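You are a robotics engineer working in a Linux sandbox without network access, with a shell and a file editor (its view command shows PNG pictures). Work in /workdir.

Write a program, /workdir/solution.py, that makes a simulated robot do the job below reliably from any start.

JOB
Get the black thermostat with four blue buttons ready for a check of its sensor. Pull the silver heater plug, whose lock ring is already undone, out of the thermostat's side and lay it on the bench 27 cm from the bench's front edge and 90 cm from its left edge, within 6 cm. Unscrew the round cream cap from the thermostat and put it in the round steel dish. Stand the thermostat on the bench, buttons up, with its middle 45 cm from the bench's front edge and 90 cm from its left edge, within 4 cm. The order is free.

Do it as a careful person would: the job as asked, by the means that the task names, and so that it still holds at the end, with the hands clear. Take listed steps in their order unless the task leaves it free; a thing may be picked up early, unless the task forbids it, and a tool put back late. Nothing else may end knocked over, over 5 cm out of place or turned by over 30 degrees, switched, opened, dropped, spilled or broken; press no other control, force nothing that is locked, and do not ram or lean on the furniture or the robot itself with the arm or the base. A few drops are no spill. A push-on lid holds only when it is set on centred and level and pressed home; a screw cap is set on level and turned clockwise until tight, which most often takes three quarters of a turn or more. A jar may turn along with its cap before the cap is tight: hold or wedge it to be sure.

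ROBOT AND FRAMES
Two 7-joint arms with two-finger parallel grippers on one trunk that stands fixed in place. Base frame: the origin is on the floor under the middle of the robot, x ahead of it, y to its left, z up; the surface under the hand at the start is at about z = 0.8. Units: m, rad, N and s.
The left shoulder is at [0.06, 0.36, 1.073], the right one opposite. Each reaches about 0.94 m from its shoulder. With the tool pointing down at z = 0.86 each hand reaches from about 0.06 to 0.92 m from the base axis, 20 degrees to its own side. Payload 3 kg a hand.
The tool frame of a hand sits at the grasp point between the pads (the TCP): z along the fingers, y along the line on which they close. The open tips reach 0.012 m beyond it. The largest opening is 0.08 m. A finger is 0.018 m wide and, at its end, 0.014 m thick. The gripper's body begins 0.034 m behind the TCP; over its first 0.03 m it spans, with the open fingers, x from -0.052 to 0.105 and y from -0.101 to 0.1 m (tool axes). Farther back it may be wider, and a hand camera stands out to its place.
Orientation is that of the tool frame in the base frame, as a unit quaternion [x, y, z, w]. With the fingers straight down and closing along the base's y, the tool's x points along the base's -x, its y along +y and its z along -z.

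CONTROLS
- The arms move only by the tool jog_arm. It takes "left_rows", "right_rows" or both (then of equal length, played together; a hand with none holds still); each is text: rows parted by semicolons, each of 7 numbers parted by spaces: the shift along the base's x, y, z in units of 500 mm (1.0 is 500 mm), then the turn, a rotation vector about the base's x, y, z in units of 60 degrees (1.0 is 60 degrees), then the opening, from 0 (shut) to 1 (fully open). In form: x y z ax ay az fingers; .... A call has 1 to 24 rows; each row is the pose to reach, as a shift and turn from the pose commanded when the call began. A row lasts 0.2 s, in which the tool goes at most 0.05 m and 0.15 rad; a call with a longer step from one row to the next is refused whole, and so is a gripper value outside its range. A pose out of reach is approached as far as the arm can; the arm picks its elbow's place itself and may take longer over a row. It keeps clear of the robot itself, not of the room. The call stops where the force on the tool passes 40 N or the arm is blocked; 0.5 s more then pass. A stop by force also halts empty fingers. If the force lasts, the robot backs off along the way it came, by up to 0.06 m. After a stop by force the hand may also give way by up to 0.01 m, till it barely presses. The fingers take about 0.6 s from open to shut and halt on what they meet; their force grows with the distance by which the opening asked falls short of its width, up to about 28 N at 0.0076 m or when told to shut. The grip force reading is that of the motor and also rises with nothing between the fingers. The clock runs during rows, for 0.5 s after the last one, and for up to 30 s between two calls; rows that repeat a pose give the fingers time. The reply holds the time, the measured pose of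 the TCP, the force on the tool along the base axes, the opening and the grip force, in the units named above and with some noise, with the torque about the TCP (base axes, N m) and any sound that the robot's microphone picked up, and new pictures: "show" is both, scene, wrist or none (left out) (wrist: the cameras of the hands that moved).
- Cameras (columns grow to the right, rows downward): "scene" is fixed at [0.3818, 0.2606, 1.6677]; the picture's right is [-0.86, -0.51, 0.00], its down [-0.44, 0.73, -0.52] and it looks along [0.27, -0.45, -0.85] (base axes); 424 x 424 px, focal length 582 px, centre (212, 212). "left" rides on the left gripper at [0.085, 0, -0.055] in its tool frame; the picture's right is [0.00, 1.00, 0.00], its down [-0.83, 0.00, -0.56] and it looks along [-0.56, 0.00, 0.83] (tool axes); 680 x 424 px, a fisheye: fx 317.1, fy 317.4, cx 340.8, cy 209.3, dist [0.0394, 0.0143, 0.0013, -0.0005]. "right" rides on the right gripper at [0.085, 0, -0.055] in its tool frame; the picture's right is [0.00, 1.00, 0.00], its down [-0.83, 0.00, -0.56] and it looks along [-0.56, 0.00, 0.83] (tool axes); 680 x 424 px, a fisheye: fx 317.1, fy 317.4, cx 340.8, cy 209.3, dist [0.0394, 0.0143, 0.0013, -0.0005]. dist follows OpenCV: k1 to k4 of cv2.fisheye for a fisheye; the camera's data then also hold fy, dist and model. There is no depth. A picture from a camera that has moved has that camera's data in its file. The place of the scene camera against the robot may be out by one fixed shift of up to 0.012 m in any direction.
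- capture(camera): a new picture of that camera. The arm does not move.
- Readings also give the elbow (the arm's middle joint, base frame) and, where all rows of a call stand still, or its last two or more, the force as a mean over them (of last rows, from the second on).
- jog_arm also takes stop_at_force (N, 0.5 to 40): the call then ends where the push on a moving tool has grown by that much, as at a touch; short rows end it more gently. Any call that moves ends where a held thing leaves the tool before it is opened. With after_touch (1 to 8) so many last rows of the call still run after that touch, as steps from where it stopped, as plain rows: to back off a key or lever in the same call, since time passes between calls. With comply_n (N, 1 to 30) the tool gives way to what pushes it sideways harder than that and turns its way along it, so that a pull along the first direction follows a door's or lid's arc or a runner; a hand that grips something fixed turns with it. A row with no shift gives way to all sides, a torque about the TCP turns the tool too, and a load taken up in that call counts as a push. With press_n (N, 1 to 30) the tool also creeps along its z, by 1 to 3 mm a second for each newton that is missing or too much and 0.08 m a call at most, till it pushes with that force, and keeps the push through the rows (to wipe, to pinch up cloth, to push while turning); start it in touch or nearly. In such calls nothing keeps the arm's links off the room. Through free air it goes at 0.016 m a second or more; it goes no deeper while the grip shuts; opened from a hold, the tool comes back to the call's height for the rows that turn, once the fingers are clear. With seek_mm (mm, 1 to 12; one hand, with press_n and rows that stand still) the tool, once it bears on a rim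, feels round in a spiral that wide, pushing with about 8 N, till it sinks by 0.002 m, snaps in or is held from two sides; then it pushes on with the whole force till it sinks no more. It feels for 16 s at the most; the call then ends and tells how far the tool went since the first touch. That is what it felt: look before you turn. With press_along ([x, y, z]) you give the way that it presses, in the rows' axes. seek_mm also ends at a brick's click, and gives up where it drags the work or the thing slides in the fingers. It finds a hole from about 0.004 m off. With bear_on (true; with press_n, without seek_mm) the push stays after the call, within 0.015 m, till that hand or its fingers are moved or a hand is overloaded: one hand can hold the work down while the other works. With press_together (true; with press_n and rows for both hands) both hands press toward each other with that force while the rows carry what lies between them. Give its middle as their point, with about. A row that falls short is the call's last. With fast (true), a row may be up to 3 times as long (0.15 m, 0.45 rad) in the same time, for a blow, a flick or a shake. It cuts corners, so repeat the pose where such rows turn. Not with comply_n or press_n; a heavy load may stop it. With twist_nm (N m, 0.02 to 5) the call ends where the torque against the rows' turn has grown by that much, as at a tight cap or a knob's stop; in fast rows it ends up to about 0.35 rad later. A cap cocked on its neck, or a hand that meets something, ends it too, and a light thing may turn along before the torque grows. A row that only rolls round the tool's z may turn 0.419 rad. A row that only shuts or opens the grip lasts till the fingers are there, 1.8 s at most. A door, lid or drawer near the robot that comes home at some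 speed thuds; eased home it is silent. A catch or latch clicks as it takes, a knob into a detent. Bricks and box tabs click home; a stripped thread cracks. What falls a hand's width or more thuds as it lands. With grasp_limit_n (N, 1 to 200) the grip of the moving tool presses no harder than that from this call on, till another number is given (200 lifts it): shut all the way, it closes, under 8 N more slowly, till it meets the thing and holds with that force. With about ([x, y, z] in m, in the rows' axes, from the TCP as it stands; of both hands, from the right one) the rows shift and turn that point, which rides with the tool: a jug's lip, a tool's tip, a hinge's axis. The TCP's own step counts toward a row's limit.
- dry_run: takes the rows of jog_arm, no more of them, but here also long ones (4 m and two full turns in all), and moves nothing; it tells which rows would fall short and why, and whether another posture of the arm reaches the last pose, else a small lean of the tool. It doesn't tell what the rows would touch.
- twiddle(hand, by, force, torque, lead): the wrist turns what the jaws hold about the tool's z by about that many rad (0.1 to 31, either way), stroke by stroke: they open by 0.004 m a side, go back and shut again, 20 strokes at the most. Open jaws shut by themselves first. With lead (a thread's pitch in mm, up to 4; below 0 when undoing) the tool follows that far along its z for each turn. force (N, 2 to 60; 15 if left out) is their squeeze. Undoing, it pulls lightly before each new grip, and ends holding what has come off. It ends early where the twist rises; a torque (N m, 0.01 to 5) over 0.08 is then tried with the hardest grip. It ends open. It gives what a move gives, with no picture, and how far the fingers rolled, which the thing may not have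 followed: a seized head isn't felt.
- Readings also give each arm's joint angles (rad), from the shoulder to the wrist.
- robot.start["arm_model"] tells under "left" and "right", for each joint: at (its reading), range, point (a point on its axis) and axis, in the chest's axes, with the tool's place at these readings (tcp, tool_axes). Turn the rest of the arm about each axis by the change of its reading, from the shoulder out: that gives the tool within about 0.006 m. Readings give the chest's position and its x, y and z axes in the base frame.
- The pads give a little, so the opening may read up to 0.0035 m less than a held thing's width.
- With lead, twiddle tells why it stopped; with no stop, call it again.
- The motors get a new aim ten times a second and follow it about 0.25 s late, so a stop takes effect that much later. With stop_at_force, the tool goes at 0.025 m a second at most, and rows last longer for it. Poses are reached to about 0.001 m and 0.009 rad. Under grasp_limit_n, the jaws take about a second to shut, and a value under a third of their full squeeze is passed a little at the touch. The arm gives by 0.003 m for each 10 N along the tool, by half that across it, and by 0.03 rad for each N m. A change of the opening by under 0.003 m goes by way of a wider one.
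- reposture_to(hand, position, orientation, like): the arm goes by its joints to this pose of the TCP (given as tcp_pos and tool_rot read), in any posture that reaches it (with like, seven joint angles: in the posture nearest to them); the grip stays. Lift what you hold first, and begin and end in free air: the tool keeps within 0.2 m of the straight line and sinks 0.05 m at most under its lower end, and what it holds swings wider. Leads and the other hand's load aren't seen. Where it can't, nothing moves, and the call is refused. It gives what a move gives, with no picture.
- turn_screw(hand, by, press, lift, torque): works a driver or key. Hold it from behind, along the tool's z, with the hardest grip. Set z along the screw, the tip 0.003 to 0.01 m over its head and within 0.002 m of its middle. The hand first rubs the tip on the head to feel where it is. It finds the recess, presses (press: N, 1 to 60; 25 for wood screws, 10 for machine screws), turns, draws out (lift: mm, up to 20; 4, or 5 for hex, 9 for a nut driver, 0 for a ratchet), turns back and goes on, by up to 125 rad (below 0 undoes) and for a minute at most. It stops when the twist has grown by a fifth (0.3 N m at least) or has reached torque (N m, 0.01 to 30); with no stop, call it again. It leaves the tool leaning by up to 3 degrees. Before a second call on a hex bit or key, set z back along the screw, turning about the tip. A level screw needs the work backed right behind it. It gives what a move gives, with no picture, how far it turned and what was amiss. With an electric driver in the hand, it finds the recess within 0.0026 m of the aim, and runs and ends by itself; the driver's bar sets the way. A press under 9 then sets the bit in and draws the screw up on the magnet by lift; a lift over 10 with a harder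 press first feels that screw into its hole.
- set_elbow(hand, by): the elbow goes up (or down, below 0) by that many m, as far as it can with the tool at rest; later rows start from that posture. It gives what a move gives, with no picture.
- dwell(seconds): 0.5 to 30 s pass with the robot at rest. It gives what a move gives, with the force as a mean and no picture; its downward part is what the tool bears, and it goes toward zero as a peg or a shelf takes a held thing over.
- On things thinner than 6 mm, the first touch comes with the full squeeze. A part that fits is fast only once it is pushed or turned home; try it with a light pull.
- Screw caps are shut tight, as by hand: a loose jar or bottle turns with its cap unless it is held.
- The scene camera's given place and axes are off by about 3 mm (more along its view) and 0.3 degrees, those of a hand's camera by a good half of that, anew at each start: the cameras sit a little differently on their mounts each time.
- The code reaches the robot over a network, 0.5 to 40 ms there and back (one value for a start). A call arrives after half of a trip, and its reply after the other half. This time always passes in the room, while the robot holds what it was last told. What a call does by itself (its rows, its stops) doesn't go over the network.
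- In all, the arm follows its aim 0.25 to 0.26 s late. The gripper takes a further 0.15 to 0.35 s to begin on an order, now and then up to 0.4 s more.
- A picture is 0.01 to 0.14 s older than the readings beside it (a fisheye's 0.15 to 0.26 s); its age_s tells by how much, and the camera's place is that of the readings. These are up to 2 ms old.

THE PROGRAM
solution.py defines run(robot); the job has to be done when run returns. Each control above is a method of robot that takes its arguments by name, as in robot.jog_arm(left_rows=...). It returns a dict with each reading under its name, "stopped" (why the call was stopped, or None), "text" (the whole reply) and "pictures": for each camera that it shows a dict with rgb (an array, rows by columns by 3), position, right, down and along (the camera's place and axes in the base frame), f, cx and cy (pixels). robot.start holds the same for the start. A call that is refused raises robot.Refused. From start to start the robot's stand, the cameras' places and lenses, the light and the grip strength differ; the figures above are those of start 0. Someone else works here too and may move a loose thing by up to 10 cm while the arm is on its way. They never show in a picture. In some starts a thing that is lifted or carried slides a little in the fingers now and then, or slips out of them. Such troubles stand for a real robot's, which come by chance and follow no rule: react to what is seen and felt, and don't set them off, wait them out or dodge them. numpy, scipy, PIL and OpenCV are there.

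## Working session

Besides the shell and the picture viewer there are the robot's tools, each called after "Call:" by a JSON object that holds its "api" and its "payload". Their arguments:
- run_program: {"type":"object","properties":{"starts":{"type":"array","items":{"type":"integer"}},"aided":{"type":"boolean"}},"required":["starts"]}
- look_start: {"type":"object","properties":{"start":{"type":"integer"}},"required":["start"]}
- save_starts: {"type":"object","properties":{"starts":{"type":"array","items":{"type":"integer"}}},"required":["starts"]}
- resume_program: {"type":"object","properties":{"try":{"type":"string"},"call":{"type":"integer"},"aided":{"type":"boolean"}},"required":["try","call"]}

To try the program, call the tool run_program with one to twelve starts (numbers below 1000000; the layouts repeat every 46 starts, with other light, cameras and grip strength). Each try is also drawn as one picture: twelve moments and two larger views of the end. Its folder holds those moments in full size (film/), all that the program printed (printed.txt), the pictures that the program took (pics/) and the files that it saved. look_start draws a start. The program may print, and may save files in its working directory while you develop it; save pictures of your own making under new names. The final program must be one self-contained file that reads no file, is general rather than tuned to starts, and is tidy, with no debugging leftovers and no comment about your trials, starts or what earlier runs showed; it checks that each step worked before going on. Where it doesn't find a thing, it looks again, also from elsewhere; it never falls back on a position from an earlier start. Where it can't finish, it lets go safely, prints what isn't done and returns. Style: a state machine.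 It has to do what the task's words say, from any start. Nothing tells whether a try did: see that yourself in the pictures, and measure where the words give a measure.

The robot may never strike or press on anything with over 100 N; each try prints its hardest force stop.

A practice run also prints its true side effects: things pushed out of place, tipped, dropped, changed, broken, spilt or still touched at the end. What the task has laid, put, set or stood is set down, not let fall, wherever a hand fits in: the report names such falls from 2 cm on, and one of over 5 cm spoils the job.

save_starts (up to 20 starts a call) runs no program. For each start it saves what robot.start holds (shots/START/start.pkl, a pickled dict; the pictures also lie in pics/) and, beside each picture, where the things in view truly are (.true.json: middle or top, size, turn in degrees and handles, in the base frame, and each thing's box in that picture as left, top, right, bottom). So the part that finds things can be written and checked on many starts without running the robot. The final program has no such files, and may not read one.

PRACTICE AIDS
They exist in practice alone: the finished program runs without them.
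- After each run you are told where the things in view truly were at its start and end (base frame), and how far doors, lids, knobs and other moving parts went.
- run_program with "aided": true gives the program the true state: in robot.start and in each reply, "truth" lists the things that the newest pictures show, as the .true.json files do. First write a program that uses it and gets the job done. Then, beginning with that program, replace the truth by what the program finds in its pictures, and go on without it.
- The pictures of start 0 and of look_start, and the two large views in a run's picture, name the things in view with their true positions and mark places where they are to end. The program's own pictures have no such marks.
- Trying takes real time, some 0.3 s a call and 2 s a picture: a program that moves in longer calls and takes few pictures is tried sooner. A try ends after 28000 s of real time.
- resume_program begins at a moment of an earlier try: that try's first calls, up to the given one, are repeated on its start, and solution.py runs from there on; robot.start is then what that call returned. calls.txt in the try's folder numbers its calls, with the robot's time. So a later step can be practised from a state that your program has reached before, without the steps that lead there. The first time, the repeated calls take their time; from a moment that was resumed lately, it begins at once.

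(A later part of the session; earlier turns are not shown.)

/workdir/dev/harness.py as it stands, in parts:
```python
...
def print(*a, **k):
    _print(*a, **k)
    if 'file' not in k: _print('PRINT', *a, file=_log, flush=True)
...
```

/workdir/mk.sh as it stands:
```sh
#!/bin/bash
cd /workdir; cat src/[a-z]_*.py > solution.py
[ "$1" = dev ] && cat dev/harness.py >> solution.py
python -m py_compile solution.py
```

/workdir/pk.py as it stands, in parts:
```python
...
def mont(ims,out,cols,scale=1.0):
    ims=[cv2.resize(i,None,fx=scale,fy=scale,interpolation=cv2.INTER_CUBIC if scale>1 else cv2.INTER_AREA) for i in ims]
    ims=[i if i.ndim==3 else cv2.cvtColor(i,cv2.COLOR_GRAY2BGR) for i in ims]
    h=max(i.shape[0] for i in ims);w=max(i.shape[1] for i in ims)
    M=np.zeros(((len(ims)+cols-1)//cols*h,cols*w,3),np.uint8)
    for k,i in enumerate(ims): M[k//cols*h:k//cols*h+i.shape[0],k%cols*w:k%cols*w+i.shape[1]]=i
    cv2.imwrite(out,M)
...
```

View /workdir/runs/050_start102/film.png

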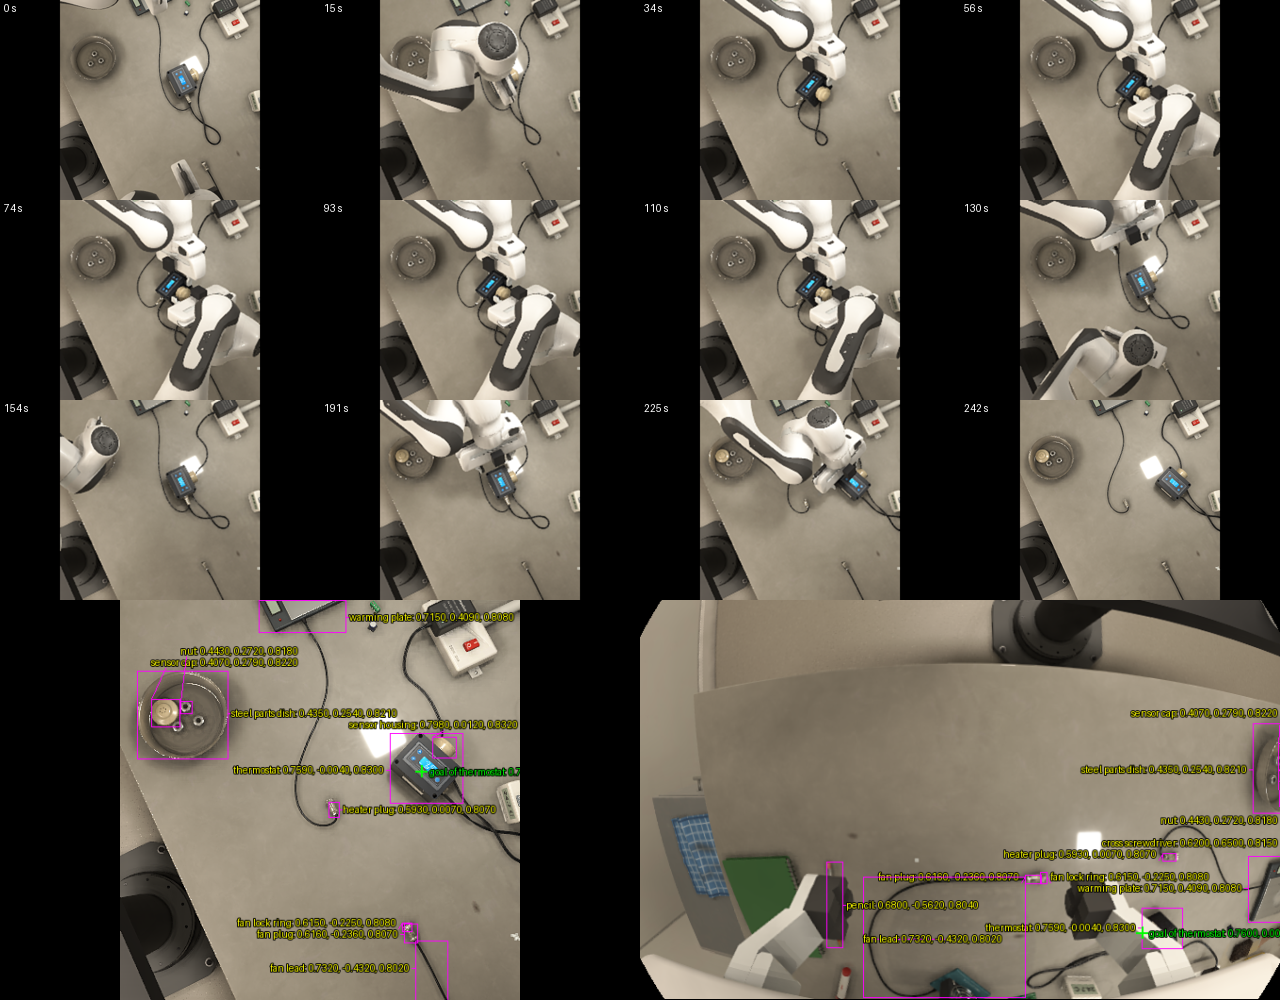

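```bash
cd /workdir && cp solution.py keep_run050.py && ls runs/050_start101 runs/050_start101/film runs/050_start103/pics && grep -n -i -E "stop|40" runs/050_start101/calls.txt | cut -c1-220 | head -20; cat pk.py
```

```text
runs/050_start101:
calls.txt
film
film.png
pics
printed.txt
solution.py

runs/050_start101/film:
00_0s.png
01_15s.png
02_33s.png
03_51s.png
04_68s.png
05_87s.png
06_99s.png
07_119s.png
08_143s.png
09_167s.png
10_200s.png
11_221s.png

runs/050_start103/pics:
000_left.json
000_left.png
000_right.json
000_right.png
000_scene.json
000_scene.png
003_left.json
003_left.png
006_left.json
006_left.png
008_left.json
008_left.png
009_scene.json
009_scene.png
014_left.json
014_left.png
016_left.json
016_left.png
019_left.json
019_left.png
032_right.json
032_right.png
034_right.json
034_right.png
110_right.json
110_right.png
113_right.json
113_right.png
124_right.json
124_right.png
128_scene.json
128_scene.png
131_left.json
131_left.png
134_left.json
134_left.png
136_left.json
136_left.png
169_right.json
169_right.png
172_right.json
172_right.png
175_scene.json
175_scene.png
40:40 63.0 s jog_arm
140:140 219.4 s capture
import sys,cv2,pickle,numpy as np
def load(f):
    return pickle.load(open(f,'rb'))['rgb'][:,:,::-1].copy() if f.endswith('pkl') else cv2.imread(f)
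def mont(ims,out,cols,scale=1.0):
    ims=[cv2.resize(i,None,fx=scale,fy=scale,interpolation=cv2.INTER_CUBIC if scale>1 else cv2.INTER_AREA) for i in ims]
    ims=[i if i.ndim==3 else cv2.cvtColor(i,cv2.COLOR_GRAY2BGR) for i in ims]
    h=max(i.shape[0] for i in ims);w=max(i.shape[1] for i in ims)
    M=np.zeros(((len(ims)+cols-1)//cols*h,cols*w,3),np.uint8)
    for k,i in enumerate(ims): M[k//cols*h:k//cols*h+i.shape[0],k%cols*w:k%cols*w+i.shape[1]]=i
    cv2.imwrite(out,M)
if __name__=='__main__':
    mont([load(f) for f in sys.argv[4:]],sys.argv[1],int(sys.argv[2]),float(sys.argv[3]))
```

```bash
cd /workdir && ls runs/050_start102/film runs/050_start102/pics | tr '\n' ' '; python - <<'E'
import glob,cv2
from pk import mont
ims=[]
for s in (100,101,102,103,104,105,106,107,108,109):
    f=sorted(glob.glob(f'runs/050_start{s}/pics/*_scene.png'))[-1]
    i=cv2.imread(f); cv2.putText(i,str(s),(5,20),0,0.7,(0,255,255),2); ims.append(i)
mont(ims,'v/a.png',4,0.9)
E
```

```text
runs/050_start102/film: 00_0s.png 01_15s.png 02_34s.png 03_56s.png 04_74s.png 05_93s.png 06_110s.png 07_130s.png 08_154s.png 09_191s.png 10_225s.png 11_242s.png  runs/050_start102/pics: 000_left.json 000_left.png 000_right.json 000_right.png 000_scene.json 000_scene.png 003_left.json 003_left.png 006_left.json 006_left.png 008_left.json 008_left.png 009_scene.json 009_scene.png 014_left.json 014_left.png 016_left.json 016_left.png 019_left.json 019_left.png 031_right.json 031_right.png 033_right.json 033_right.png 106_right.json 106_right.png 109_right.json 109_right.png 121_right.json 121_right.png 125_right.json 125_right.png 140_right.json 140_right.png 143_scene.json 143_scene.png 146_left.json 146_left.png 148_left.json 148_left.png 151_left.json 151_left.png 183_right.json 183_right.png 186_right.json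 186_right.png 190_scene.json 190_scene.png 
```

View /workdir/v/a.png

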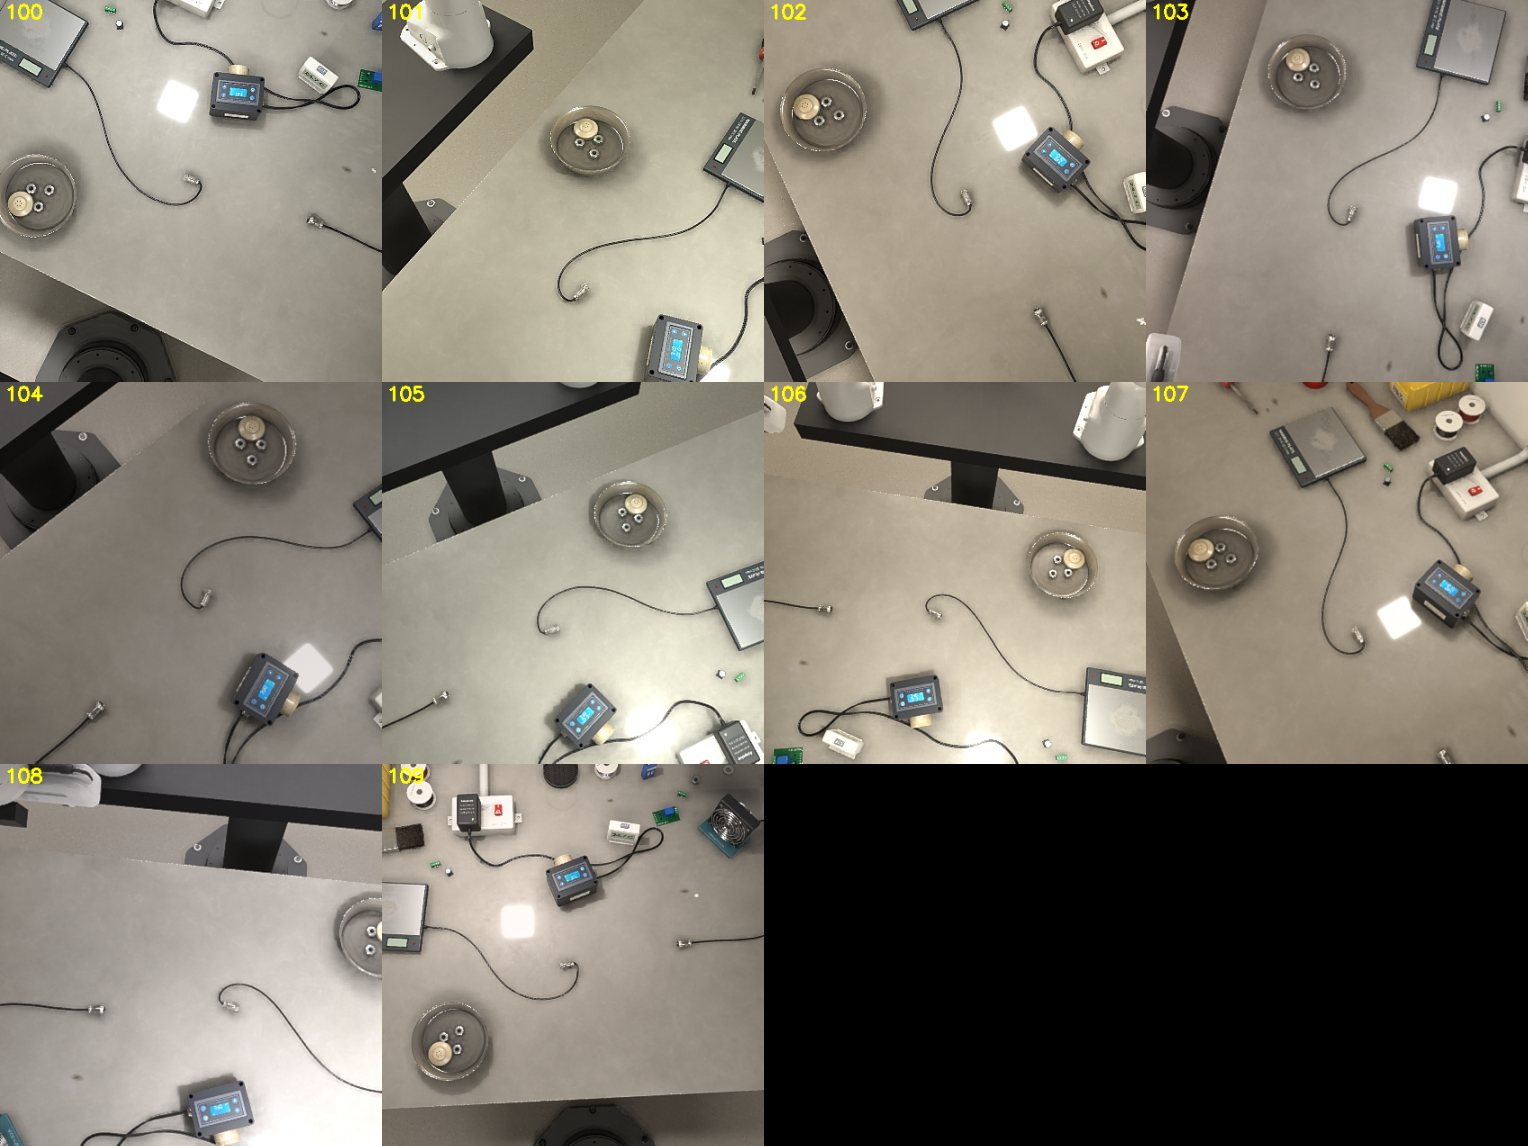

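```bash
cd /workdir && python - <<'E'
import glob,cv2
from pk import mont
ims=[]
for s in (102,107,106):
    fs=sorted(glob.glob(f'runs/050_start{s}/pics/*_right.png'))[-2:]
    for f in fs:
        ims.append(cv2.imread(f))
mont(ims,'v/a.png',2,1.0)
E
sed -n 20,141p runs/050_start101/calls.txt | awk '{printf "%s %s %s; ", $1,$2,$4}'; echo; ls runs/050_start101/pics | tr '\n' ' '; cat dev/harness.py; cat lg.sh
```

```text
20 27.5 jog_arm; 21 32.8 jog_arm; 22 35.0 jog_arm; 23 38.3 jog_arm; 24 39.8 jog_arm; 25 39.9 capture; 26 41.9 jog_arm; 27 42.0 capture; 28 43.0 jog_arm; 29 44.6 jog_arm; 30 45.5 jog_arm; 31 47.1 jog_arm; 32 50.7 jog_arm; 33 51.8 jog_arm; 34 53.3 jog_arm; 35 55.0 jog_arm; 36 56.9 jog_arm; 37 57.9 jog_arm; 38 59.4 jog_arm; 39 61.0 jog_arm; 40 63.0 jog_arm; 41 64.1 jog_arm; 42 65.6 jog_arm; 43 66.5 jog_arm; 44 68.2 jog_arm; 45 70.1 jog_arm; 46 71.2 jog_arm; 47 72.8 jog_arm; 48 74.4 jog_arm; 49 76.3 jog_arm; 50 77.5 jog_arm; 51 79.0 jog_arm; 52 80.6 jog_arm; 53 82.6 jog_arm; 54 83.5 jog_arm; 55 85.0 jog_arm; 56 86.7 jog_arm; 57 88.6 jog_arm; 58 89.5 jog_arm; 59 91.1 jog_arm; 60 92.7 jog_arm; 61 94.6 jog_arm; 62 95.8 jog_arm; 63 97.3 jog_arm; 64 98.9 jog_arm; 65 100.9 jog_arm; 66 104.6 jog_arm; 67 105.9 jog_arm; 68 108.5 jog_arm; 69 109.7 jog_arm; 70 110.8 jog_arm; 71 111.9 jog_arm; 72 113.8 jog_arm; 73 119.2 jog_arm; 74 119.9 jog_arm; 75 122.2 jog_arm; 76 123.3 jog_arm; 77 124.4 jog_arm; 78 125.7 jog_arm; 79 126.7 jog_arm; 80 130.7 jog_arm; 81 131.5 jog_arm; 82 131.5 dry_run; 83 135.2 jog_arm; 84 135.3 capture; 85 135.5 dry_run; 86 137.2 jog_arm; 87 137.2 capture; 88 138.2 jog_arm; 89 139.5 jog_arm; 90 141.4 jog_arm; 91 142.5 jog_arm; 92 143.2 jog_arm; 93 147.6 jog_arm; 94 148.3 jog_arm; 95 148.3 dry_run; 96 152.5 jog_arm; 97 152.5 capture; 98 153.9 jog_arm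; 99 157.9 jog_arm; 100 158.0 capture; 101 158.1 dry_run; 102 163.2 jog_arm; 103 163.2 capture; 104 167.1 jog_arm; 105 167.1 capture; 106 169.1 jog_arm; 107 169.2 capture; 108 170.4 jog_arm; 109 172.3 jog_arm; 110 173.3 jog_arm; 111 174.9 jog_arm; 112 178.5 jog_arm; 113 180.1 jog_arm; 114 182.0 jog_arm; 115 182.9 jog_arm; 116 184.1 jog_arm; 117 186.6 jog_arm; 118 187.9 jog_arm; 119 189.8 jog_arm; 120 190.9 jog_arm; 121 192.2 jog_arm; 122 193.2 jog_arm; 123 194.5 jog_arm; 124 195.4 jog_arm; 125 197.9 jog_arm; 126 200.4 jog_arm; 127 201.1 jog_arm; 128 202.2 jog_arm; 129 203.4 jog_arm; 130 204.3 jog_arm; 131 208.8 jog_arm; 132 208.8 dry_run; 133 212.2 jog_arm; 134 212.2 capture; 135 212.3 dry_run; 136 215.0 jog_arm; 137 215.1 capture; 138 216.4 jog_arm; 139 219.4 jog_arm; 140 219.4 capture; 141 221.0 jog_arm; 
000_left.json 000_left.png 000_right.json 000_right.png 000_scene.json 000_scene.png 003_left.json 003_left.png 006_left.json 006_left.png 008_left.json 008_left.png 009_scene.json 009_scene.png 014_left.json 014_left.png 016_left.json 016_left.png 019_left.json 019_left.png 031_right.json 031_right.png 033_right.json 033_right.png 105_right.json 105_right.png 108_right.json 108_right.png 120_right.json 120_right.png 123_scene.json 123_scene.png 126_left.json 126_left.png 129_left.json 129_left.png 131_left.json 131_left.png 162_right.json 162_right.png 165_right.json 165_right.png 168_scene.json 168_scene.png 

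# ---- development harness
import pickle, sys, traceback
np.set_printoptions(precision=4, suppress=True, linewidth=200)
_log = open('log.txt', 'w')
def log(*a): _print(*a, file=_log, flush=True)
_print = print
def print(*a, **k):
    _print(*a, **k)
    if 'file' not in k: _print('PRINT', *a, file=_log, flush=True)
class Spy:
    def __init__(s, robot):
        s.r = robot; s.start = robot.start; s.Refused = robot.Refused; s.n = 0; s.truth = {}; s.seen = {}; s.t = 0; s.last = dict(robot.start); s.pic = ''
        s.watch(robot.start)
    def watch(s, r):
        s.t = r.get('time', s.t); s.last.update(r)
        for t in r.get('truth') or []:
            s.truth[t['name']] = t
            n = t['name']
            if n in ('thermostat', 'steel parts dish', 'sensor cap', 'heater plug') and (n not in s.seen or np.linalg.norm(np.array(t['centre']) - s.seen[n]) > 0.004):
                s.seen[n] = np.array(t['centre']); log('      TRUE', s.t, n, t['centre'], t['yaw'], t['tilt'])
    def __getattr__(s, name):
        f = getattr(s.r, name)
        def call(**kw):
            r = f(**kw); s.n += 1; s.watch(r)
            st = [x.name for x in traceback.extract_stack() if x.name in Job.__dict__ and x.name != 'run'] or ['x']
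            if r.get('stopped'): log('   STOP', s.n, s.t, '/'.join(st), r['stopped'][:110])
            for line in r.get('text', '').split('\n'):
                if 'sound' in line or 'heard' in line: log('   SOUND', s.n, s.t, line[:150])
            if 'out of reach' in r.get('text', '') and name == 'jog_arm': log('   OUT', s.n, '/'.join(st), [l for l in r['text'].split('\n') if 'out of reach' in l][0][:140])
            if name == 'dry_run' and 'fall short' in r['text']: log('   SHORT', s.n, '/'.join(st))
            if name == 'jog_arm':
                h = 'left' if 'left_rows' in kw else 'right'
                log(f"  .{s.n} {s.t} {'/'.join(st)} {h[0]} p={r[h+'_tcp_pos']} F={r.get(h+'_mean force', r[h+'_force'])} o={r['left_opening']},{r['right_opening']}")
            if name == 'capture':
                c = kw['camera']; p = dict(r['pictures'][c]); l = s.last; s.pic = f"p{s.n:03d}_{st[0]}_{c}"
                pickle.dump(dict(p, truth=list(s.truth.values()), fresh=[t['name'] for t in r.get('truth') or []],
                                 hands={h: (l.get(h + '_tcp_pos'), l.get(h + '_tool_rot'), l.get(h + '_opening')) for h in ('left', 'right')}),
                            open(s.pic + '.pkl', 'wb'))
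            return r
        return call
_THING = dict(find_case='thermostat', find_dish='steel parts dish', find_cap_on_neck='sensor cap', find_loose_cap='sensor cap', find_plug='heater plug')
def _wrap(name):
    f = globals()[name]
    def g(*a, **k):
        r = f(*a, **k); t = SPY[0].truth.get(_THING.get(name))
        p = r.p if isinstance(r, Pose) else r
        err = np.round(1000 * (p - t['centre']))[:3 if 'neck' in name else 2] if t and r is not None else ''
        log('  ', name, SPY[0].pic, p, round(float(r.yaw), 1) if isinstance(r, Pose) else '', 'err', err)
        return r
    globals()[name] = g
for _n in [n for n in globals() if n.startswith('find_')]: _wrap(_n)
_run = run
SPY = []
MOST_STEPS = 36
def run(robot):
    SPY[:] = [Spy(robot)]
    try:
        _run(SPY[0])
        t = SPY[0].truth
        log('END', *[(n[-6:], t[n]['centre'], t[n]['tilt']) for n in ('thermostat', 'heater plug', 'sensor cap') if n in t])
    except Exception:
        log(traceback.format_exc()); print(traceback.format_exc()[-400:])
#!/bin/bash
# lg.sh RUNPREFIX [all]: short log
for d in /workdir/runs/$1*; do echo "== $d"
if [ "$2" = all ]; then grep -v "^  \." $d/log.txt | cut -c1-150
else grep -v "^  \.\|TRUE\|changed by as much\|heard: pop" $d/log.txt | grep -Ev "err \[ ?-?[0-5]\.( +-?[0-5]\.)+\]|find_bench.* \[" | cut -c1-170; fi; done
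```

View /workdir/v/a.png

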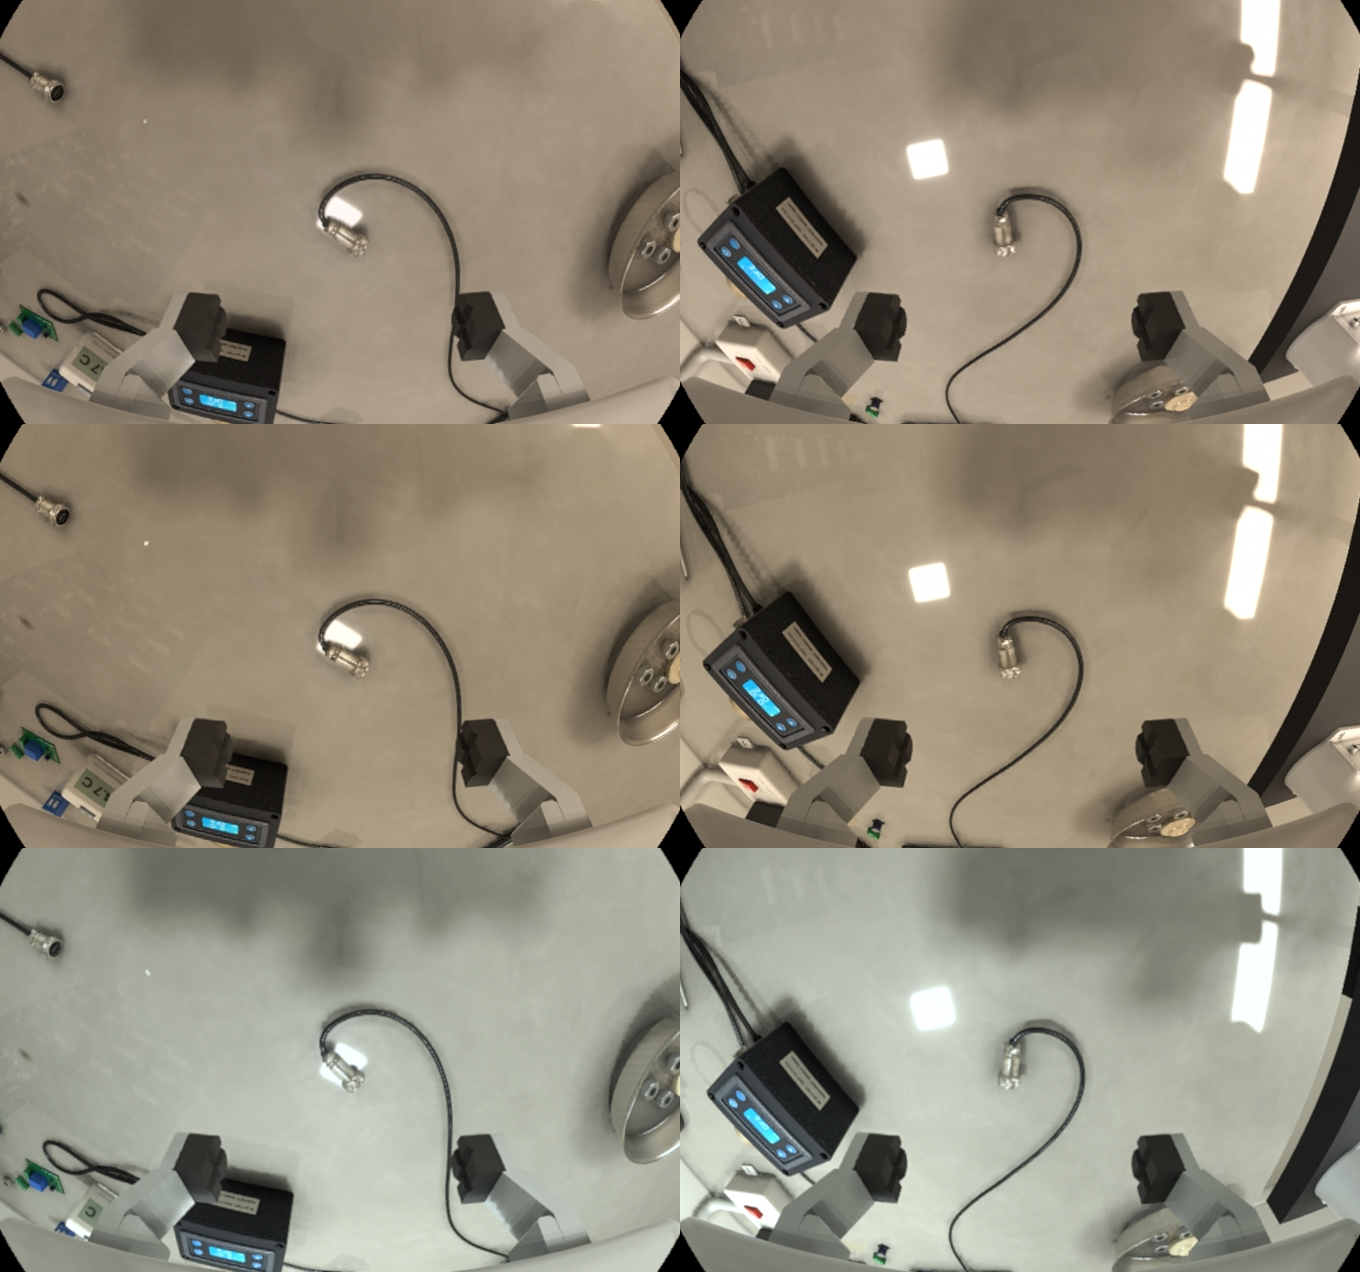

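```bash
cd /workdir && ./mk.sh dev
```

```text
(no output)
```

Call:
{"api": "run_program", "payload": {"starts": [101,102], "aided": true}}

```text
start 101: the program ran to its end; ended at 273 s after 177 calls; force stops 0; side effects: none; picture: runs/051_start101/film.png
truly, at the start (base frame, m): heater plug middle [0.714, -0.013, 0.832], turned 104.0 degrees; sensor housing middle [0.762, 0.051, 0.829], slid to 0.0 (shut 0.0, open 0.0); thermostat middle [0.72, 0.05, 0.828], turned -90.0 degrees; nut middle [0.508, 0.236, 0.818], turned -40.0 degrees; nut middle [0.472, 0.242, 0.818], turned -90.0 degrees; nut middle [0.498, 0.268, 0.818], turned -70.0 degrees; steel parts dish middle [0.49, 0.25, 0.821], turned -90.0 degrees; fan lock ring middle [0.665, -0.225, 0.808], turned to 360.0 degrees (shut 0.0, open 360.0); fan plug middle [0.666, -0.236, 0.807], turned 11.0 degrees; heater lead middle [0.695, 0.122, 0.805]; heater lock ring middle [0.714, -0.002, 0.832], turned to 360.0 degrees (shut 0.0, open 360.0); sensor cap middle [0.775, 0.051, 0.829], turned -90.0 degrees; fan lead middle [0.782, -0.432, 0.802]
truly, at the end (base frame, m): heater plug middle [0.637, 0.005, 0.807], turned 160.0 degrees; sensor housing middle [0.848, 0.01, 0.829], slid to 0.0 (shut 0.0, open 0.0); thermostat middle [0.809, -0.005, 0.828], turned -70.0 degrees; work bench top [0.75, 0.05, 0.8], turned -90.0 degrees; cross screwdriver middle [0.67, 0.65, 0.815], turned -78.0 degrees; fan plug middle [0.666, -0.236, 0.807], turned 11.0 degrees; fan lock ring middle [0.665, -0.225, 0.808], turned to 360.0 degrees (shut 0.0, open 360.0); sensor cap middle [0.453, 0.279, 0.822], turned -58.0 degrees; nut middle [0.49, 0.275, 0.818], turned -65.0 degrees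; steel parts dish middle [0.483, 0.256, 0.821], turned -85.0 degrees; nut middle [0.466, 0.247, 0.818], turned -85.0 degrees
truly, parts that move: sensor housing slides from 0 (shut) to 0 (open) mm: 0 at the start, 0 to 0 on the way, 0 at the end; fan lock ring turns from 0 (shut) to 360 (open) degrees: 360 at the start, 360 to 360 on the way, 360 at the end; heater lock ring turns from 0 (shut) to 360 (open) degrees: 360 at the start, 359.7 to 360 on the way, 359.7 at the end; unit button slides from 0 (shut) to 2 (open) mm: -0 at the start, -0 to -0 on the way, -0 at the end; power button slides from 0 (shut) to 1 (open) mm: -0 at the start, -0 to -0 on the way, -0 at the end; down arrow button slides from 0 (shut) to 1 (open) mm: -0 at the start, -0 to -0 on the way, -0 at the end; settings button slides from 0 (shut) to 1 (open) mm: -0 at the start, -0 to -0 on the way, -0 at the end; up arrow button slides from 0 (shut) to 1 (open) mm: -0 at the start, -0 to -0 on the way, -0 at the end
present_cap: the thermostat has turned in the fingers
put_cap: the cap clings to a finger
Done: the cap is in the dish; the plug and the thermostat are at their places.

start 102: the program ran to its end; ended at 222 s after 147 calls; force stops 0; side effects: none; picture: runs/051_start102/film.png
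truly, at the start (base frame, m): heater plug middle [0.664, -0.013, 0.832], turned 104.0 degrees; sensor housing middle [0.712, 0.051, 0.829], slid to 0.0 (shut 0.0, open 0.0); thermostat middle [0.67, 0.05, 0.828], turned -90.0 degrees; fan lock ring middle [0.615, -0.225, 0.808], turned to 360.0 degrees (shut 0.0, open 360.0); fan plug middle [0.616, -0.236, 0.807], turned 11.0 degrees; heater lead middle [0.645, 0.122, 0.805]; capacitor middle [0.8, 0.265, 0.807], turned -60.0 degrees; warming plate middle [0.715, 0.41, 0.808], turned -90.0 degrees; nut middle [0.458, 0.236, 0.818], turned -40.0 degrees; heater lock ring middle [0.664, -0.002, 0.832], turned to 360.0 degrees (shut 0.0, open 360.0); terminal block middle [0.82, 0.295, 0.805], turned -78.0 degrees; nut middle [0.448, 0.268, 0.818], turned -70.0 degrees; sensor cap middle [0.725, 0.051, 0.829], turned -90.0 degrees; fan lead middle [0.732, -0.432, 0.802]; steel parts dish middle [0.44, 0.25, 0.821], turned -90.0 degrees; nut middle [0.422, 0.242, 0.818], turned -90.0 degrees
truly, at the end (base frame, m): heater plug middle [0.582, -0.002, 0.807], turned 159.0 degrees; sensor housing middle [0.799, 0.01, 0.832], slid to 0.0 (shut 0.0, open 0.0); thermostat middle [0.76, -0.006, 0.83], turned -70.0 degrees; work bench top [0.7, 0.05, 0.8], turned -90.0 degrees; cross screwdriver middle [0.62, 0.65, 0.815], turned -78.0 degrees; fan plug middle [0.616, -0.236, 0.807], turned 11.0 degrees; fan lock ring middle [0.615, -0.225, 0.808], turned to 360.0 degrees (shut 0.0, open 360.0); sensor cap middle [0.41, 0.274, 0.822], turned -60.0 degrees; nut middle [0.449, 0.268, 0.818], turned -71.0 degrees; fan lead middle [0.732, -0.432, 0.802]; warming plate middle [0.714, 0.408, 0.808], turned -90.0 degrees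; pencil middle [0.68, -0.562, 0.804], turned -4.0 degrees
truly, parts that move: sensor housing slides from 0 (shut) to 0 (open) mm: 0 at the start, 0 to 0 on the way, 0 at the end; fan lock ring turns from 0 (shut) to 360 (open) degrees: 360 at the start, 360 to 360 on the way, 360 at the end; heater lock ring turns from 0 (shut) to 360 (open) degrees: 360 at the start, 360 to 360 on the way, 360 at the end; unit button slides from 0 (shut) to 2 (open) mm: -0 at the start, -0 to -0 on the way, -0 at the end; socket switch turns from -12 (shut) to 12 (open) degrees: 12 at the start, 12 to 12 on the way, 12 at the end; down arrow button slides from 0 (shut) to 1 (open) mm: -0 at the start, -0 to -0 on the way, -0 at the end; up arrow button slides from 0 (shut) to 1 (open) mm: -0 at the start, -0 to -0 on the way, -0 at the end; power button slides from 0 (shut) to 1 (open) mm: -0 at the start, -0 to -0 on the way, -0 at the end
Done: the cap is in the dish; the plug and the thermostat are at their places.
```

```bash
cd /workdir && python - <<'E'
for s in (101,106):
    L=[l.split() for l in open(f'runs/050_start{s}/calls.txt') if l[0].isdigit()]
    t=[0]+[float(l[1]) for l in L]
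    print(s,' '.join(f"{l[0]}:{t[k+1]-t[k]:.1f}{'' if l[3]=='jog_arm' else l[3][0]}" for k,l in enumerate(L) if 14<k<31 or k>62))
E
head -3 runs/050_start101/calls.txt
grep -v "find_\|unscrew r" runs/051_start101/log.txt | sed -n 12,50p | cut -c1-170; echo; grep -v "find_" runs/051_start102/log.txt | tail -48 | cut -c1-170
```

```text
101 16:0.0c 17:1.2 18:2.0 19:0.9 20:1.6 21:5.3 22:2.2 23:3.3 24:1.5 25:0.1c 26:2.0 27:0.1c 28:1.0 29:1.6 30:0.9 31:1.6 64:1.6 65:2.0 66:3.7 67:1.3 68:2.6 69:1.2 70:1.1 71:1.1 72:1.9 73:5.4 74:0.7 75:2.3 76:1.1 77:1.1 78:1.3 79:1.0 80:4.0 81:0.8 82:0.0d 83:3.7 84:0.1c 85:0.2d 86:1.7 87:0.0c 88:1.0 89:1.3 90:1.9 91:1.1 92:0.7 93:4.4 94:0.7 95:0.0d 96:4.2 97:0.0c 98:1.4 99:4.0 100:0.1c 101:0.1d 102:5.1 103:0.0c 104:3.9 105:0.0c 106:2.0 107:0.1c 108:1.2 109:1.9 110:1.0 111:1.6 112:3.6 113:1.6 114:1.9 115:0.9 116:1.2 117:2.5 118:1.3 119:1.9 120:1.1 121:1.3 122:1.0 123:1.3 124:0.9 125:2.5 126:2.5 127:0.7 128:1.1 129:1.2 130:0.9 131:4.5 132:0.0d 133:3.4 134:0.0c 135:0.1d 136:2.7 137:0.1c 138:1.3 139:3.0 140:0.0c 141:1.6
106 16:0.1c 17:1.2 18:1.9 19:0.9 20:0.9 21:0.9 22:1.7 23:4.5 24:2.1 25:3.6 26:1.5 27:0.0c 28:2.0 29:0.0c 30:1.1 31:1.5 64:1.7 65:1.9 66:3.7 67:1.3 68:2.6 69:1.1 70:1.1 71:1.1 72:5.3 73:0.7 74:2.4 75:0.9 76:1.1 77:1.2 78:0.9 79:3.3 80:0.7 81:0.0d 82:3.7 83:0.0c 84:0.2d 85:1.7 86:0.0c 87:1.0 88:0.9 89:1.3 90:1.1 91:1.1 92:0.7 93:4.3 94:0.8 95:0.0d 96:4.1 97:0.0c 98:1.2 99:4.3 100:0.0c 101:0.0d 102:4.4 103:0.0c 104:3.8 105:0.0c 106:2.0 107:0.0c 108:1.2 109:1.0 110:1.9 111:0.9 112:1.7 113:3.5 114:1.5 115:1.0 116:1.9 117:0.9 118:0.9 119:0.9 120:1.1 121:2.5 122:1.2 123:1.9 124:1.1 125:1.0 126:1.1 127:1.1 128:1.0 129:2.6 130:2.3 131:0.7 132:1.1 133:1.5 134:0.9 135:3.7 136:0.0d 137:3.3 138:0.0c 139:0.1d 140:2.7 141:0.0c 142:1.3 143:2.9 144:0.0c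 145:0.9
1 1.4 s jog_arm
2 3.7 s jog_arm
3 3.7 s capture
  .15 22.1 grip_case l p=[0.7197, 0.1004, 0.919] F=[-0.1, 0.02, -0.07] o=0.0801,0.0803
  .17 23.4 grip_case l p=[0.7208, 0.1046, 0.8703] F=[0.2, 1.0, -0.7] o=0.0801,0.0803
  .18 25.3 grip_case l p=[0.7202, 0.0904, 0.8436] F=[-0.7, 0.2, 0.2] o=0.0801,0.0803
  .19 26.8 grip_case l p=[0.7202, 0.0904, 0.8436] F=[0.26, -0.05, 0.09] o=0.0692,0.0803
      TRUE 31.3 heater plug [0.576, 0.016, 0.849] -67.0 87
      TRUE 31.3 thermostat [0.635, 0.038, 0.846] -154.0 38
      TRUE 31.3 sensor cap [0.657, 0.0, 0.88] -154.0 52
  .20 31.3 present_cap/carry_case l p=[0.6673, 0.0648, 0.8578] F=[0.8, -0.4, -0.3] o=0.07,0.0803
PRINT present_cap: the thermostat has turned in the fingers
  .21 32.0 recover/clear r p=[0.4492, -0.3502, 1.1193] F=[0.23, -0.09, 0.09] o=0.07,0.0803
      TRUE 37.4 heater plug [0.627, 0.002, 0.832] 77.0 90
      TRUE 37.4 thermostat [0.627, 0.065, 0.828] -85.0 0
      TRUE 37.4 sensor cap [0.682, 0.071, 0.829] -85.0 90
  .22 37.4 recover/clear/set_case_down/level_case/carry_case l p=[0.6243, 0.105, 0.8459] F=[0.0, 1.3, 0.7] o=0.07,0.0803
  .23 38.1 recover/clear/set_case_down/level_case/carry_case l p=[0.6243, 0.1049, 0.8459] F=[0.2, 0.33, -0.16] o=0.07,0.0803
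   STOP 24 39.1 recover/clear/set_case_down stopped in row 1 (left hand): the force on the tool changed by as much as was asked; the commanded pose now li
  .24 39.1 recover/clear/set_case_down l p=[0.6245, 0.1045, 0.8456] F=[-1.0, 0.9, 0.5] o=0.07,0.0803
  .25 40.2 recover/clear/set_case_down l p=[0.6245, 0.1045, 0.8456] F=[0.31, -0.02, -0.17] o=0.0801,0.0803
  .26 41.4 recover/clear l p=[0.6238, 0.1544, 0.9437] F=[0.4, -1.1, -0.1] o=0.0801,0.0803
  .27 42.3 recover/clear l p=[0.6248, 0.1565, 0.9896] F=[0.8, -0.6, -0.4] o=0.0801,0.0803
  .28 45.6 recover/clear l p=[0.4479, 0.5801, 1.12] F=[-1.0, 0.1, -0.5] o=0.0801,0.0803
  .31 49.9 grip_case/measure_case l p=[0.6006, 0.0598, 0.9643] F=[0.31, -0.31, -0.04] o=0.0801,0.0803
  .33 53.8 grip_case/measure_case l p=[0.6299, 0.0949, 0.9649] F=[-0.21, 0.11, 0.01] o=0.0801,0.0803
  .35 55.9 grip_case l p=[0.6243, 0.1142, 0.9183] F=[0.06, 0.1, 0.1] o=0.0801,0.0803
  .37 57.2 grip_case l p=[0.6241, 0.1188, 0.871] F=[0.1, 0.0, 0.1] o=0.0801,0.0803
  .38 59.1 grip_case l p=[0.6266, 0.1041, 0.8432] F=[-0.2, -0.4, -0.1] o=0.0801,0.0803
  .39 60.1 grip_case l p=[0.6243, 0.1046, 0.8449] F=[0.4, -1.1, 0.0] o=0.0801,0.0803
  .40 61.0 grip_case l p=[0.6255, 0.1053, 0.844] F=[0.0, -0.5, -0.8] o=0.0801,0.0803
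  .41 62.6 grip_case l p=[0.6256, 0.1054, 0.844] F=[0.18, 0.21, -0.08] o=0.0691,0.0803
      TRUE 67.4 heater plug [0.572, 0.025, 0.843] -68.0 90
      TRUE 67.4 thermostat [0.633, 0.042, 0.844] -158.0 38
      TRUE 67.4 sensor cap [0.649, 0.002, 0.878] -158.0 52
  .42 67.4 present_cap/carry_case l p=[0.6669, 0.0656, 0.8558] F=[0.1, -1.3, 1.7] o=0.0691,0.0803
  .43 69.5 present_cap l p=[0.6671, 0.0658, 0.8557] F=[-1.79, -0.04, 11.01] o=0.0691,0.0803
      TRUE 139.3 sensor cap [0.654, -0.004, 0.884] 48.0 54
  .86 139.3 unscrew/rock_off r p=[0.653, -0.0027, 0.8833] F=[0.08, -0.05, -0.31] o=0.0691,0.0452
      TRUE 140.6 sensor cap [0.666, -0.035, 0.909] 48.0 54
      TRUE 143.3 sensor cap [0.622, -0.132, 0.911] 18.0 3
      TRUE 144.4 sensor cap [0.552, -0.124, 0.841] 18.0 3

  .99 153.5 check_cap r p=[0.4094, 0.2656, 0.9224] F=[0.22, -0.12, -0.06] o=0.0799,0.0798
  .101 154.8 check_cap r p=[0.4187, 0.2808, 1.0311] F=[-0.2, -0.4, -1.0] o=0.0799,0.0798
  .102 158.5 check_cap r p=[0.4488, -0.3502, 1.1192] F=[0.9, -0.2, 0.2] o=0.0799,0.0798
  .105 163.6 grip_case/measure_case l p=[0.6361, 0.053, 0.9649] F=[0.4, -0.27, 0.05] o=0.0799,0.0798
  .107 167.4 grip_case/measure_case l p=[0.666, 0.0848, 0.9653] F=[-0.18, -0.05, 0.04] o=0.0799,0.0798
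  .109 169.5 grip_case l p=[0.6664, 0.0925, 0.9183] F=[0.17, 0.09, -0.27] o=0.0799,0.0798
  .111 170.8 grip_case l p=[0.6643, 0.0963, 0.8691] F=[-0.8, 0.2, -0.2] o=0.0799,0.0798
  .112 171.7 grip_case l p=[0.6658, 0.0982, 0.8708] F=[-0.2, -0.3, 0.5] o=0.0799,0.0798
  .113 173.6 grip_case l p=[0.6645, 0.084, 0.8456] F=[0.3, 0.5, -0.2] o=0.0799,0.0798
  .114 174.6 grip_case l p=[0.6658, 0.0845, 0.8434] F=[0.0, -0.3, 0.0] o=0.0799,0.0798
  .115 175.5 grip_case l p=[0.6656, 0.0837, 0.8436] F=[0.1, -0.5, -0.1] o=0.0799,0.0798
  .116 177.1 grip_case l p=[0.6656, 0.0837, 0.8436] F=[-0.01, 0.05, 0.11] o=0.0699,0.0798
  .117 180.5 pull_plug r p=[0.6576, -0.0609, 0.9796] F=[0.4, 0.0, 0.8] o=0.0699,0.0317
  .118 182.0 pull_plug r p=[0.6577, -0.0285, 0.8622] F=[-0.9, 0.2, -0.2] o=0.0699,0.0317
  .119 182.9 pull_plug r p=[0.6576, -0.0309, 0.8633] F=[-1.1, 0.7, 0.8] o=0.0699,0.0317
  .120 184.9 pull_plug r p=[0.6588, -0.024, 0.8345] F=[0.1, 0.0, -0.6] o=0.0699,0.0317
  .121 185.8 pull_plug r p=[0.6578, -0.0235, 0.8336] F=[-0.1, 0.0, 0.8] o=0.0699,0.0317
  .122 186.9 pull_plug r p=[0.6582, -0.0236, 0.8337] F=[1.23, 0.06, -0.07] o=0.0698,0.0125
      TRUE 189.4 heater plug [0.657, -0.047, 0.834] 4.0 90
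   SOUND 123 189.4 heard: pop
  .123 189.4 pull_plug r p=[0.6571, -0.0518, 0.8332] F=[0.0, 0.48, 0.02] o=0.0698,0.0125
      TRUE 190.6 heater plug [0.586, -0.052, 0.83] 7.0 90
  .124 190.6 pull_plug r p=[0.5861, -0.0558, 0.8293] F=[0.6, 1.4, 0.1] o=0.0698,0.0125
      TRUE 192.5 heater plug [0.59, -0.055, 0.83] -50.0 90
  .125 192.5 pull_plug r p=[0.5866, -0.0572, 0.8287] F=[-0.2, -0.6, -0.2] o=0.0698,0.0125
      TRUE 193.6 heater plug [0.58, 0.0, 0.829] -50.0 90
  .126 193.6 lay_plug r p=[0.5763, -0.003, 0.8282] F=[1.4, 0.1, -0.1] o=0.0698,0.0125
      TRUE 194.7 heater plug [0.58, -0.001, 0.816] -49.0 90
  .127 194.7 lay_plug r p=[0.5766, -0.0039, 0.8152] F=[-0.1, -0.5, -0.2] o=0.0698,0.0125
      TRUE 195.8 heater plug [0.582, -0.002, 0.807] 159.0 92
  .128 195.8 lay_plug r p=[0.5766, -0.0039, 0.8152] F=[0.02, 0.19, -0.16] o=0.0698,0.0308
  .129 196.9 lay_plug r p=[0.5539, -0.022, 0.9219] F=[0.3, 0.2, -0.1] o=0.0698,0.0308
  .130 197.8 lay_plug r p=[0.555, -0.0228, 0.9895] F=[0.6, 0.4, 0.2] o=0.0698,0.0308
  .131 200.6 lay_plug r p=[0.4505, -0.3493, 1.1193] F=[-0.2, 1.2, -0.8] o=0.0698,0.08
      TRUE 202.9 thermostat [0.76, -0.006, 0.83] -70.0 2
  .132 202.9 stand_case/carry_case l p=[0.7452, 0.0321, 0.8439] F=[0.9, 0.3, 0.7] o=0.0698,0.08
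  .133 203.7 stand_case/clear/set_case_down l p=[0.7456, 0.0324, 0.8434] F=[0.6, -0.4, 2.3] o=0.0698,0.08
  .134 204.8 stand_case/clear/set_case_down l p=[0.7451, 0.0323, 0.8413] F=[-0.03, 0.0, 1.48] o=0.0799,0.08
  .135 205.9 stand_case/clear l p=[0.7279, 0.0827, 0.9386] F=[0.1, 0.6, 0.0] o=0.0799,0.08
  .136 206.8 stand_case/clear l p=[0.7283, 0.0824, 0.9885] F=[0.5, 1.1, 0.0] o=0.0799,0.08
  .137 210.6 stand_case/clear l p=[0.4535, 0.5812, 1.1199] F=[0.7, -1.1, 0.4] o=0.0799,0.08
  .139 214.0 check_plug r p=[0.5638, -0.0102, 0.9213] F=[0.59, 0.6, 0.08] o=0.0799,0.08
  .142 216.8 check_plug r p=[0.5741, -0.0288, 0.9202] F=[0.1, 0.15, -0.18] o=0.0799,0.08
  .144 218.2 check_plug r p=[0.5749, -0.0216, 1.0293] F=[0.2, -0.3, 0.0] o=0.0799,0.08
  .145 221.1 check_plug r p=[0.4476, -0.3501, 1.1206] F=[-0.1, -0.1, -0.6] o=0.0799,0.08
  .147 221.9 check_case l p=[0.4531, 0.5809, 1.1197] F=[0.41, 0.05, 0.05] o=0.0799,0.08
PRINT Done: the cap is in the dish; the plug and the thermostat are at their places.
END ('mostat', [0.76, -0.006, 0.83], 2) ('r plug', [0.582, -0.002, 0.807], 92) ('or cap', [0.41, 0.274, 0.822], 0)
```

```bash
cd /workdir && cat mkx.sh; cat > dev/x8.py <<'E'
def run(robot):
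    print(robot.start["text"][:900])
E
./mkx.sh dev/x8.py
```

```text
#!/bin/bash
cd /workdir; cat src/[a-z]_*.py > solution.py; cat "$1" >> solution.py; cat dev/harness.py >> solution.py
python -m py_compile solution.py
```

Call:
{"api": "resume_program", "payload": {"try": "050_start101", "call": 90, "aided": true}}

```text
start 101: the program ran to its end; ended at 141 s after 0 calls; force stops 0; side effects: sensor cap is still touched; picture: runs/052_start101/film.png
truly, at the start (base frame, m): heater plug middle [0.714, -0.013, 0.832], turned 104.0 degrees; sensor housing middle [0.762, 0.051, 0.829], slid to 0.0 (shut 0.0, open 0.0); thermostat middle [0.72, 0.05, 0.828], turned -90.0 degrees; nut middle [0.508, 0.236, 0.818], turned -40.0 degrees; nut middle [0.472, 0.242, 0.818], turned -90.0 degrees; nut middle [0.498, 0.268, 0.818], turned -70.0 degrees; steel parts dish middle [0.49, 0.25, 0.821], turned -90.0 degrees; fan lock ring middle [0.665, -0.225, 0.808], turned to 360.0 degrees (shut 0.0, open 360.0); fan plug middle [0.666, -0.236, 0.807], turned 11.0 degrees; heater lead middle [0.695, 0.122, 0.805]; heater lock ring middle [0.714, -0.002, 0.832], turned to 360.0 degrees (shut 0.0, open 360.0); sensor cap middle [0.775, 0.051, 0.829], turned -90.0 degrees; fan lead middle [0.782, -0.432, 0.802]
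truly, at the end (base frame, m): heater plug middle [0.713, -0.017, 0.832], turned 92.0 degrees; sensor housing middle [0.761, 0.046, 0.829], slid to 0.0 (shut 0.0, open 0.0); thermostat middle [0.719, 0.046, 0.828], turned -90.0 degrees; sensor cap middle [0.466, 0.274, 0.832], turned -71.0 degrees; nut middle [0.498, 0.268, 0.818], turned -70.0 degrees; nut middle [0.472, 0.242, 0.818], turned -90.0 degrees; steel parts dish middle [0.49, 0.25, 0.821], turned -90.0 degrees; nut middle [0.508, 0.236, 0.818], turned -40.0 degrees; heater lead middle [0.694, 0.121, 0.805]; warming plate middle [0.765, 0.41, 0.808], turned -90.0 degrees; heater lock ring middle [0.713, -0.006, 0.832], turned to 360.0 degrees (shut 0.0, open 360.0); cross screwdriver middle [0.67, 0.65, 0.815], turned -78.0 degrees; capacitor middle [0.85, 0.265, 0.807], turned -60.0 degrees; terminal block middle [0.87, 0.295, 0.805], turned -78.0 degrees; supply lead middle [0.776, -0.01, 0.807]
truly, parts that move: sensor housing slides from 0 (shut) to 0 (open) mm: 0 at the start, 0 to 0 on the way, 0 at the end; fan lock ring turns from 0 (shut) to 360 (open) degrees: 360 at the start, 360 to 360 on the way, 360 at the end; heater lock ring turns from 0 (shut) to 360 (open) degrees: 360 at the start, 360 to 360 on the way, 360 at the end; socket switch turns from -12 (shut) to 12 (open) degrees: 12 at the start, 12 to 12 on the way, 12 at the end
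time: 141.4
left_tcp_pos: [0.4509, 0.5797, 1.1189]
left_tool_rot: [-0.001, 0.985, -0.001, -0.174]
left_force: [0.9, 0.3, -0.9]
left_moment: [0.0, 0.01, 0.0]
left_opening: 0.0801
left_grasp_force: 0.1
left_joint angles: [-0.658, -0.138, 0.201, 2.061, -0.124, 1.532, -0.436]
left_elbow: [0.098, 0.3695, 1.3943]
right_tcp_pos: [0.4654, 0.2747, 0.8308]
right_tool_rot: [0.371, 0.892, 0.099, -0.238]
right_force: [-1.3, 1.6, 2.9]
right_moment: [-0.04, 0.0, 0.01]
right_opening: 0.0456
right_grasp_force: 11.3
right_joint angles: [0.988, 0.939, -0.115, 1.297, 0.757, 0.983, 1.251]
right_elbow: [0.2351, -0.1104, 1.1944]
right joints allow a turn about the tool's z of: [0.873, -5.411]
chest position: [-0.0001, -0.0001, 1.0731]
chest axes: [[1.0, 0.0, 0.0001], [0.0, 1.0, 0.0], [-0.0001, 0.0, 1.0]]
```

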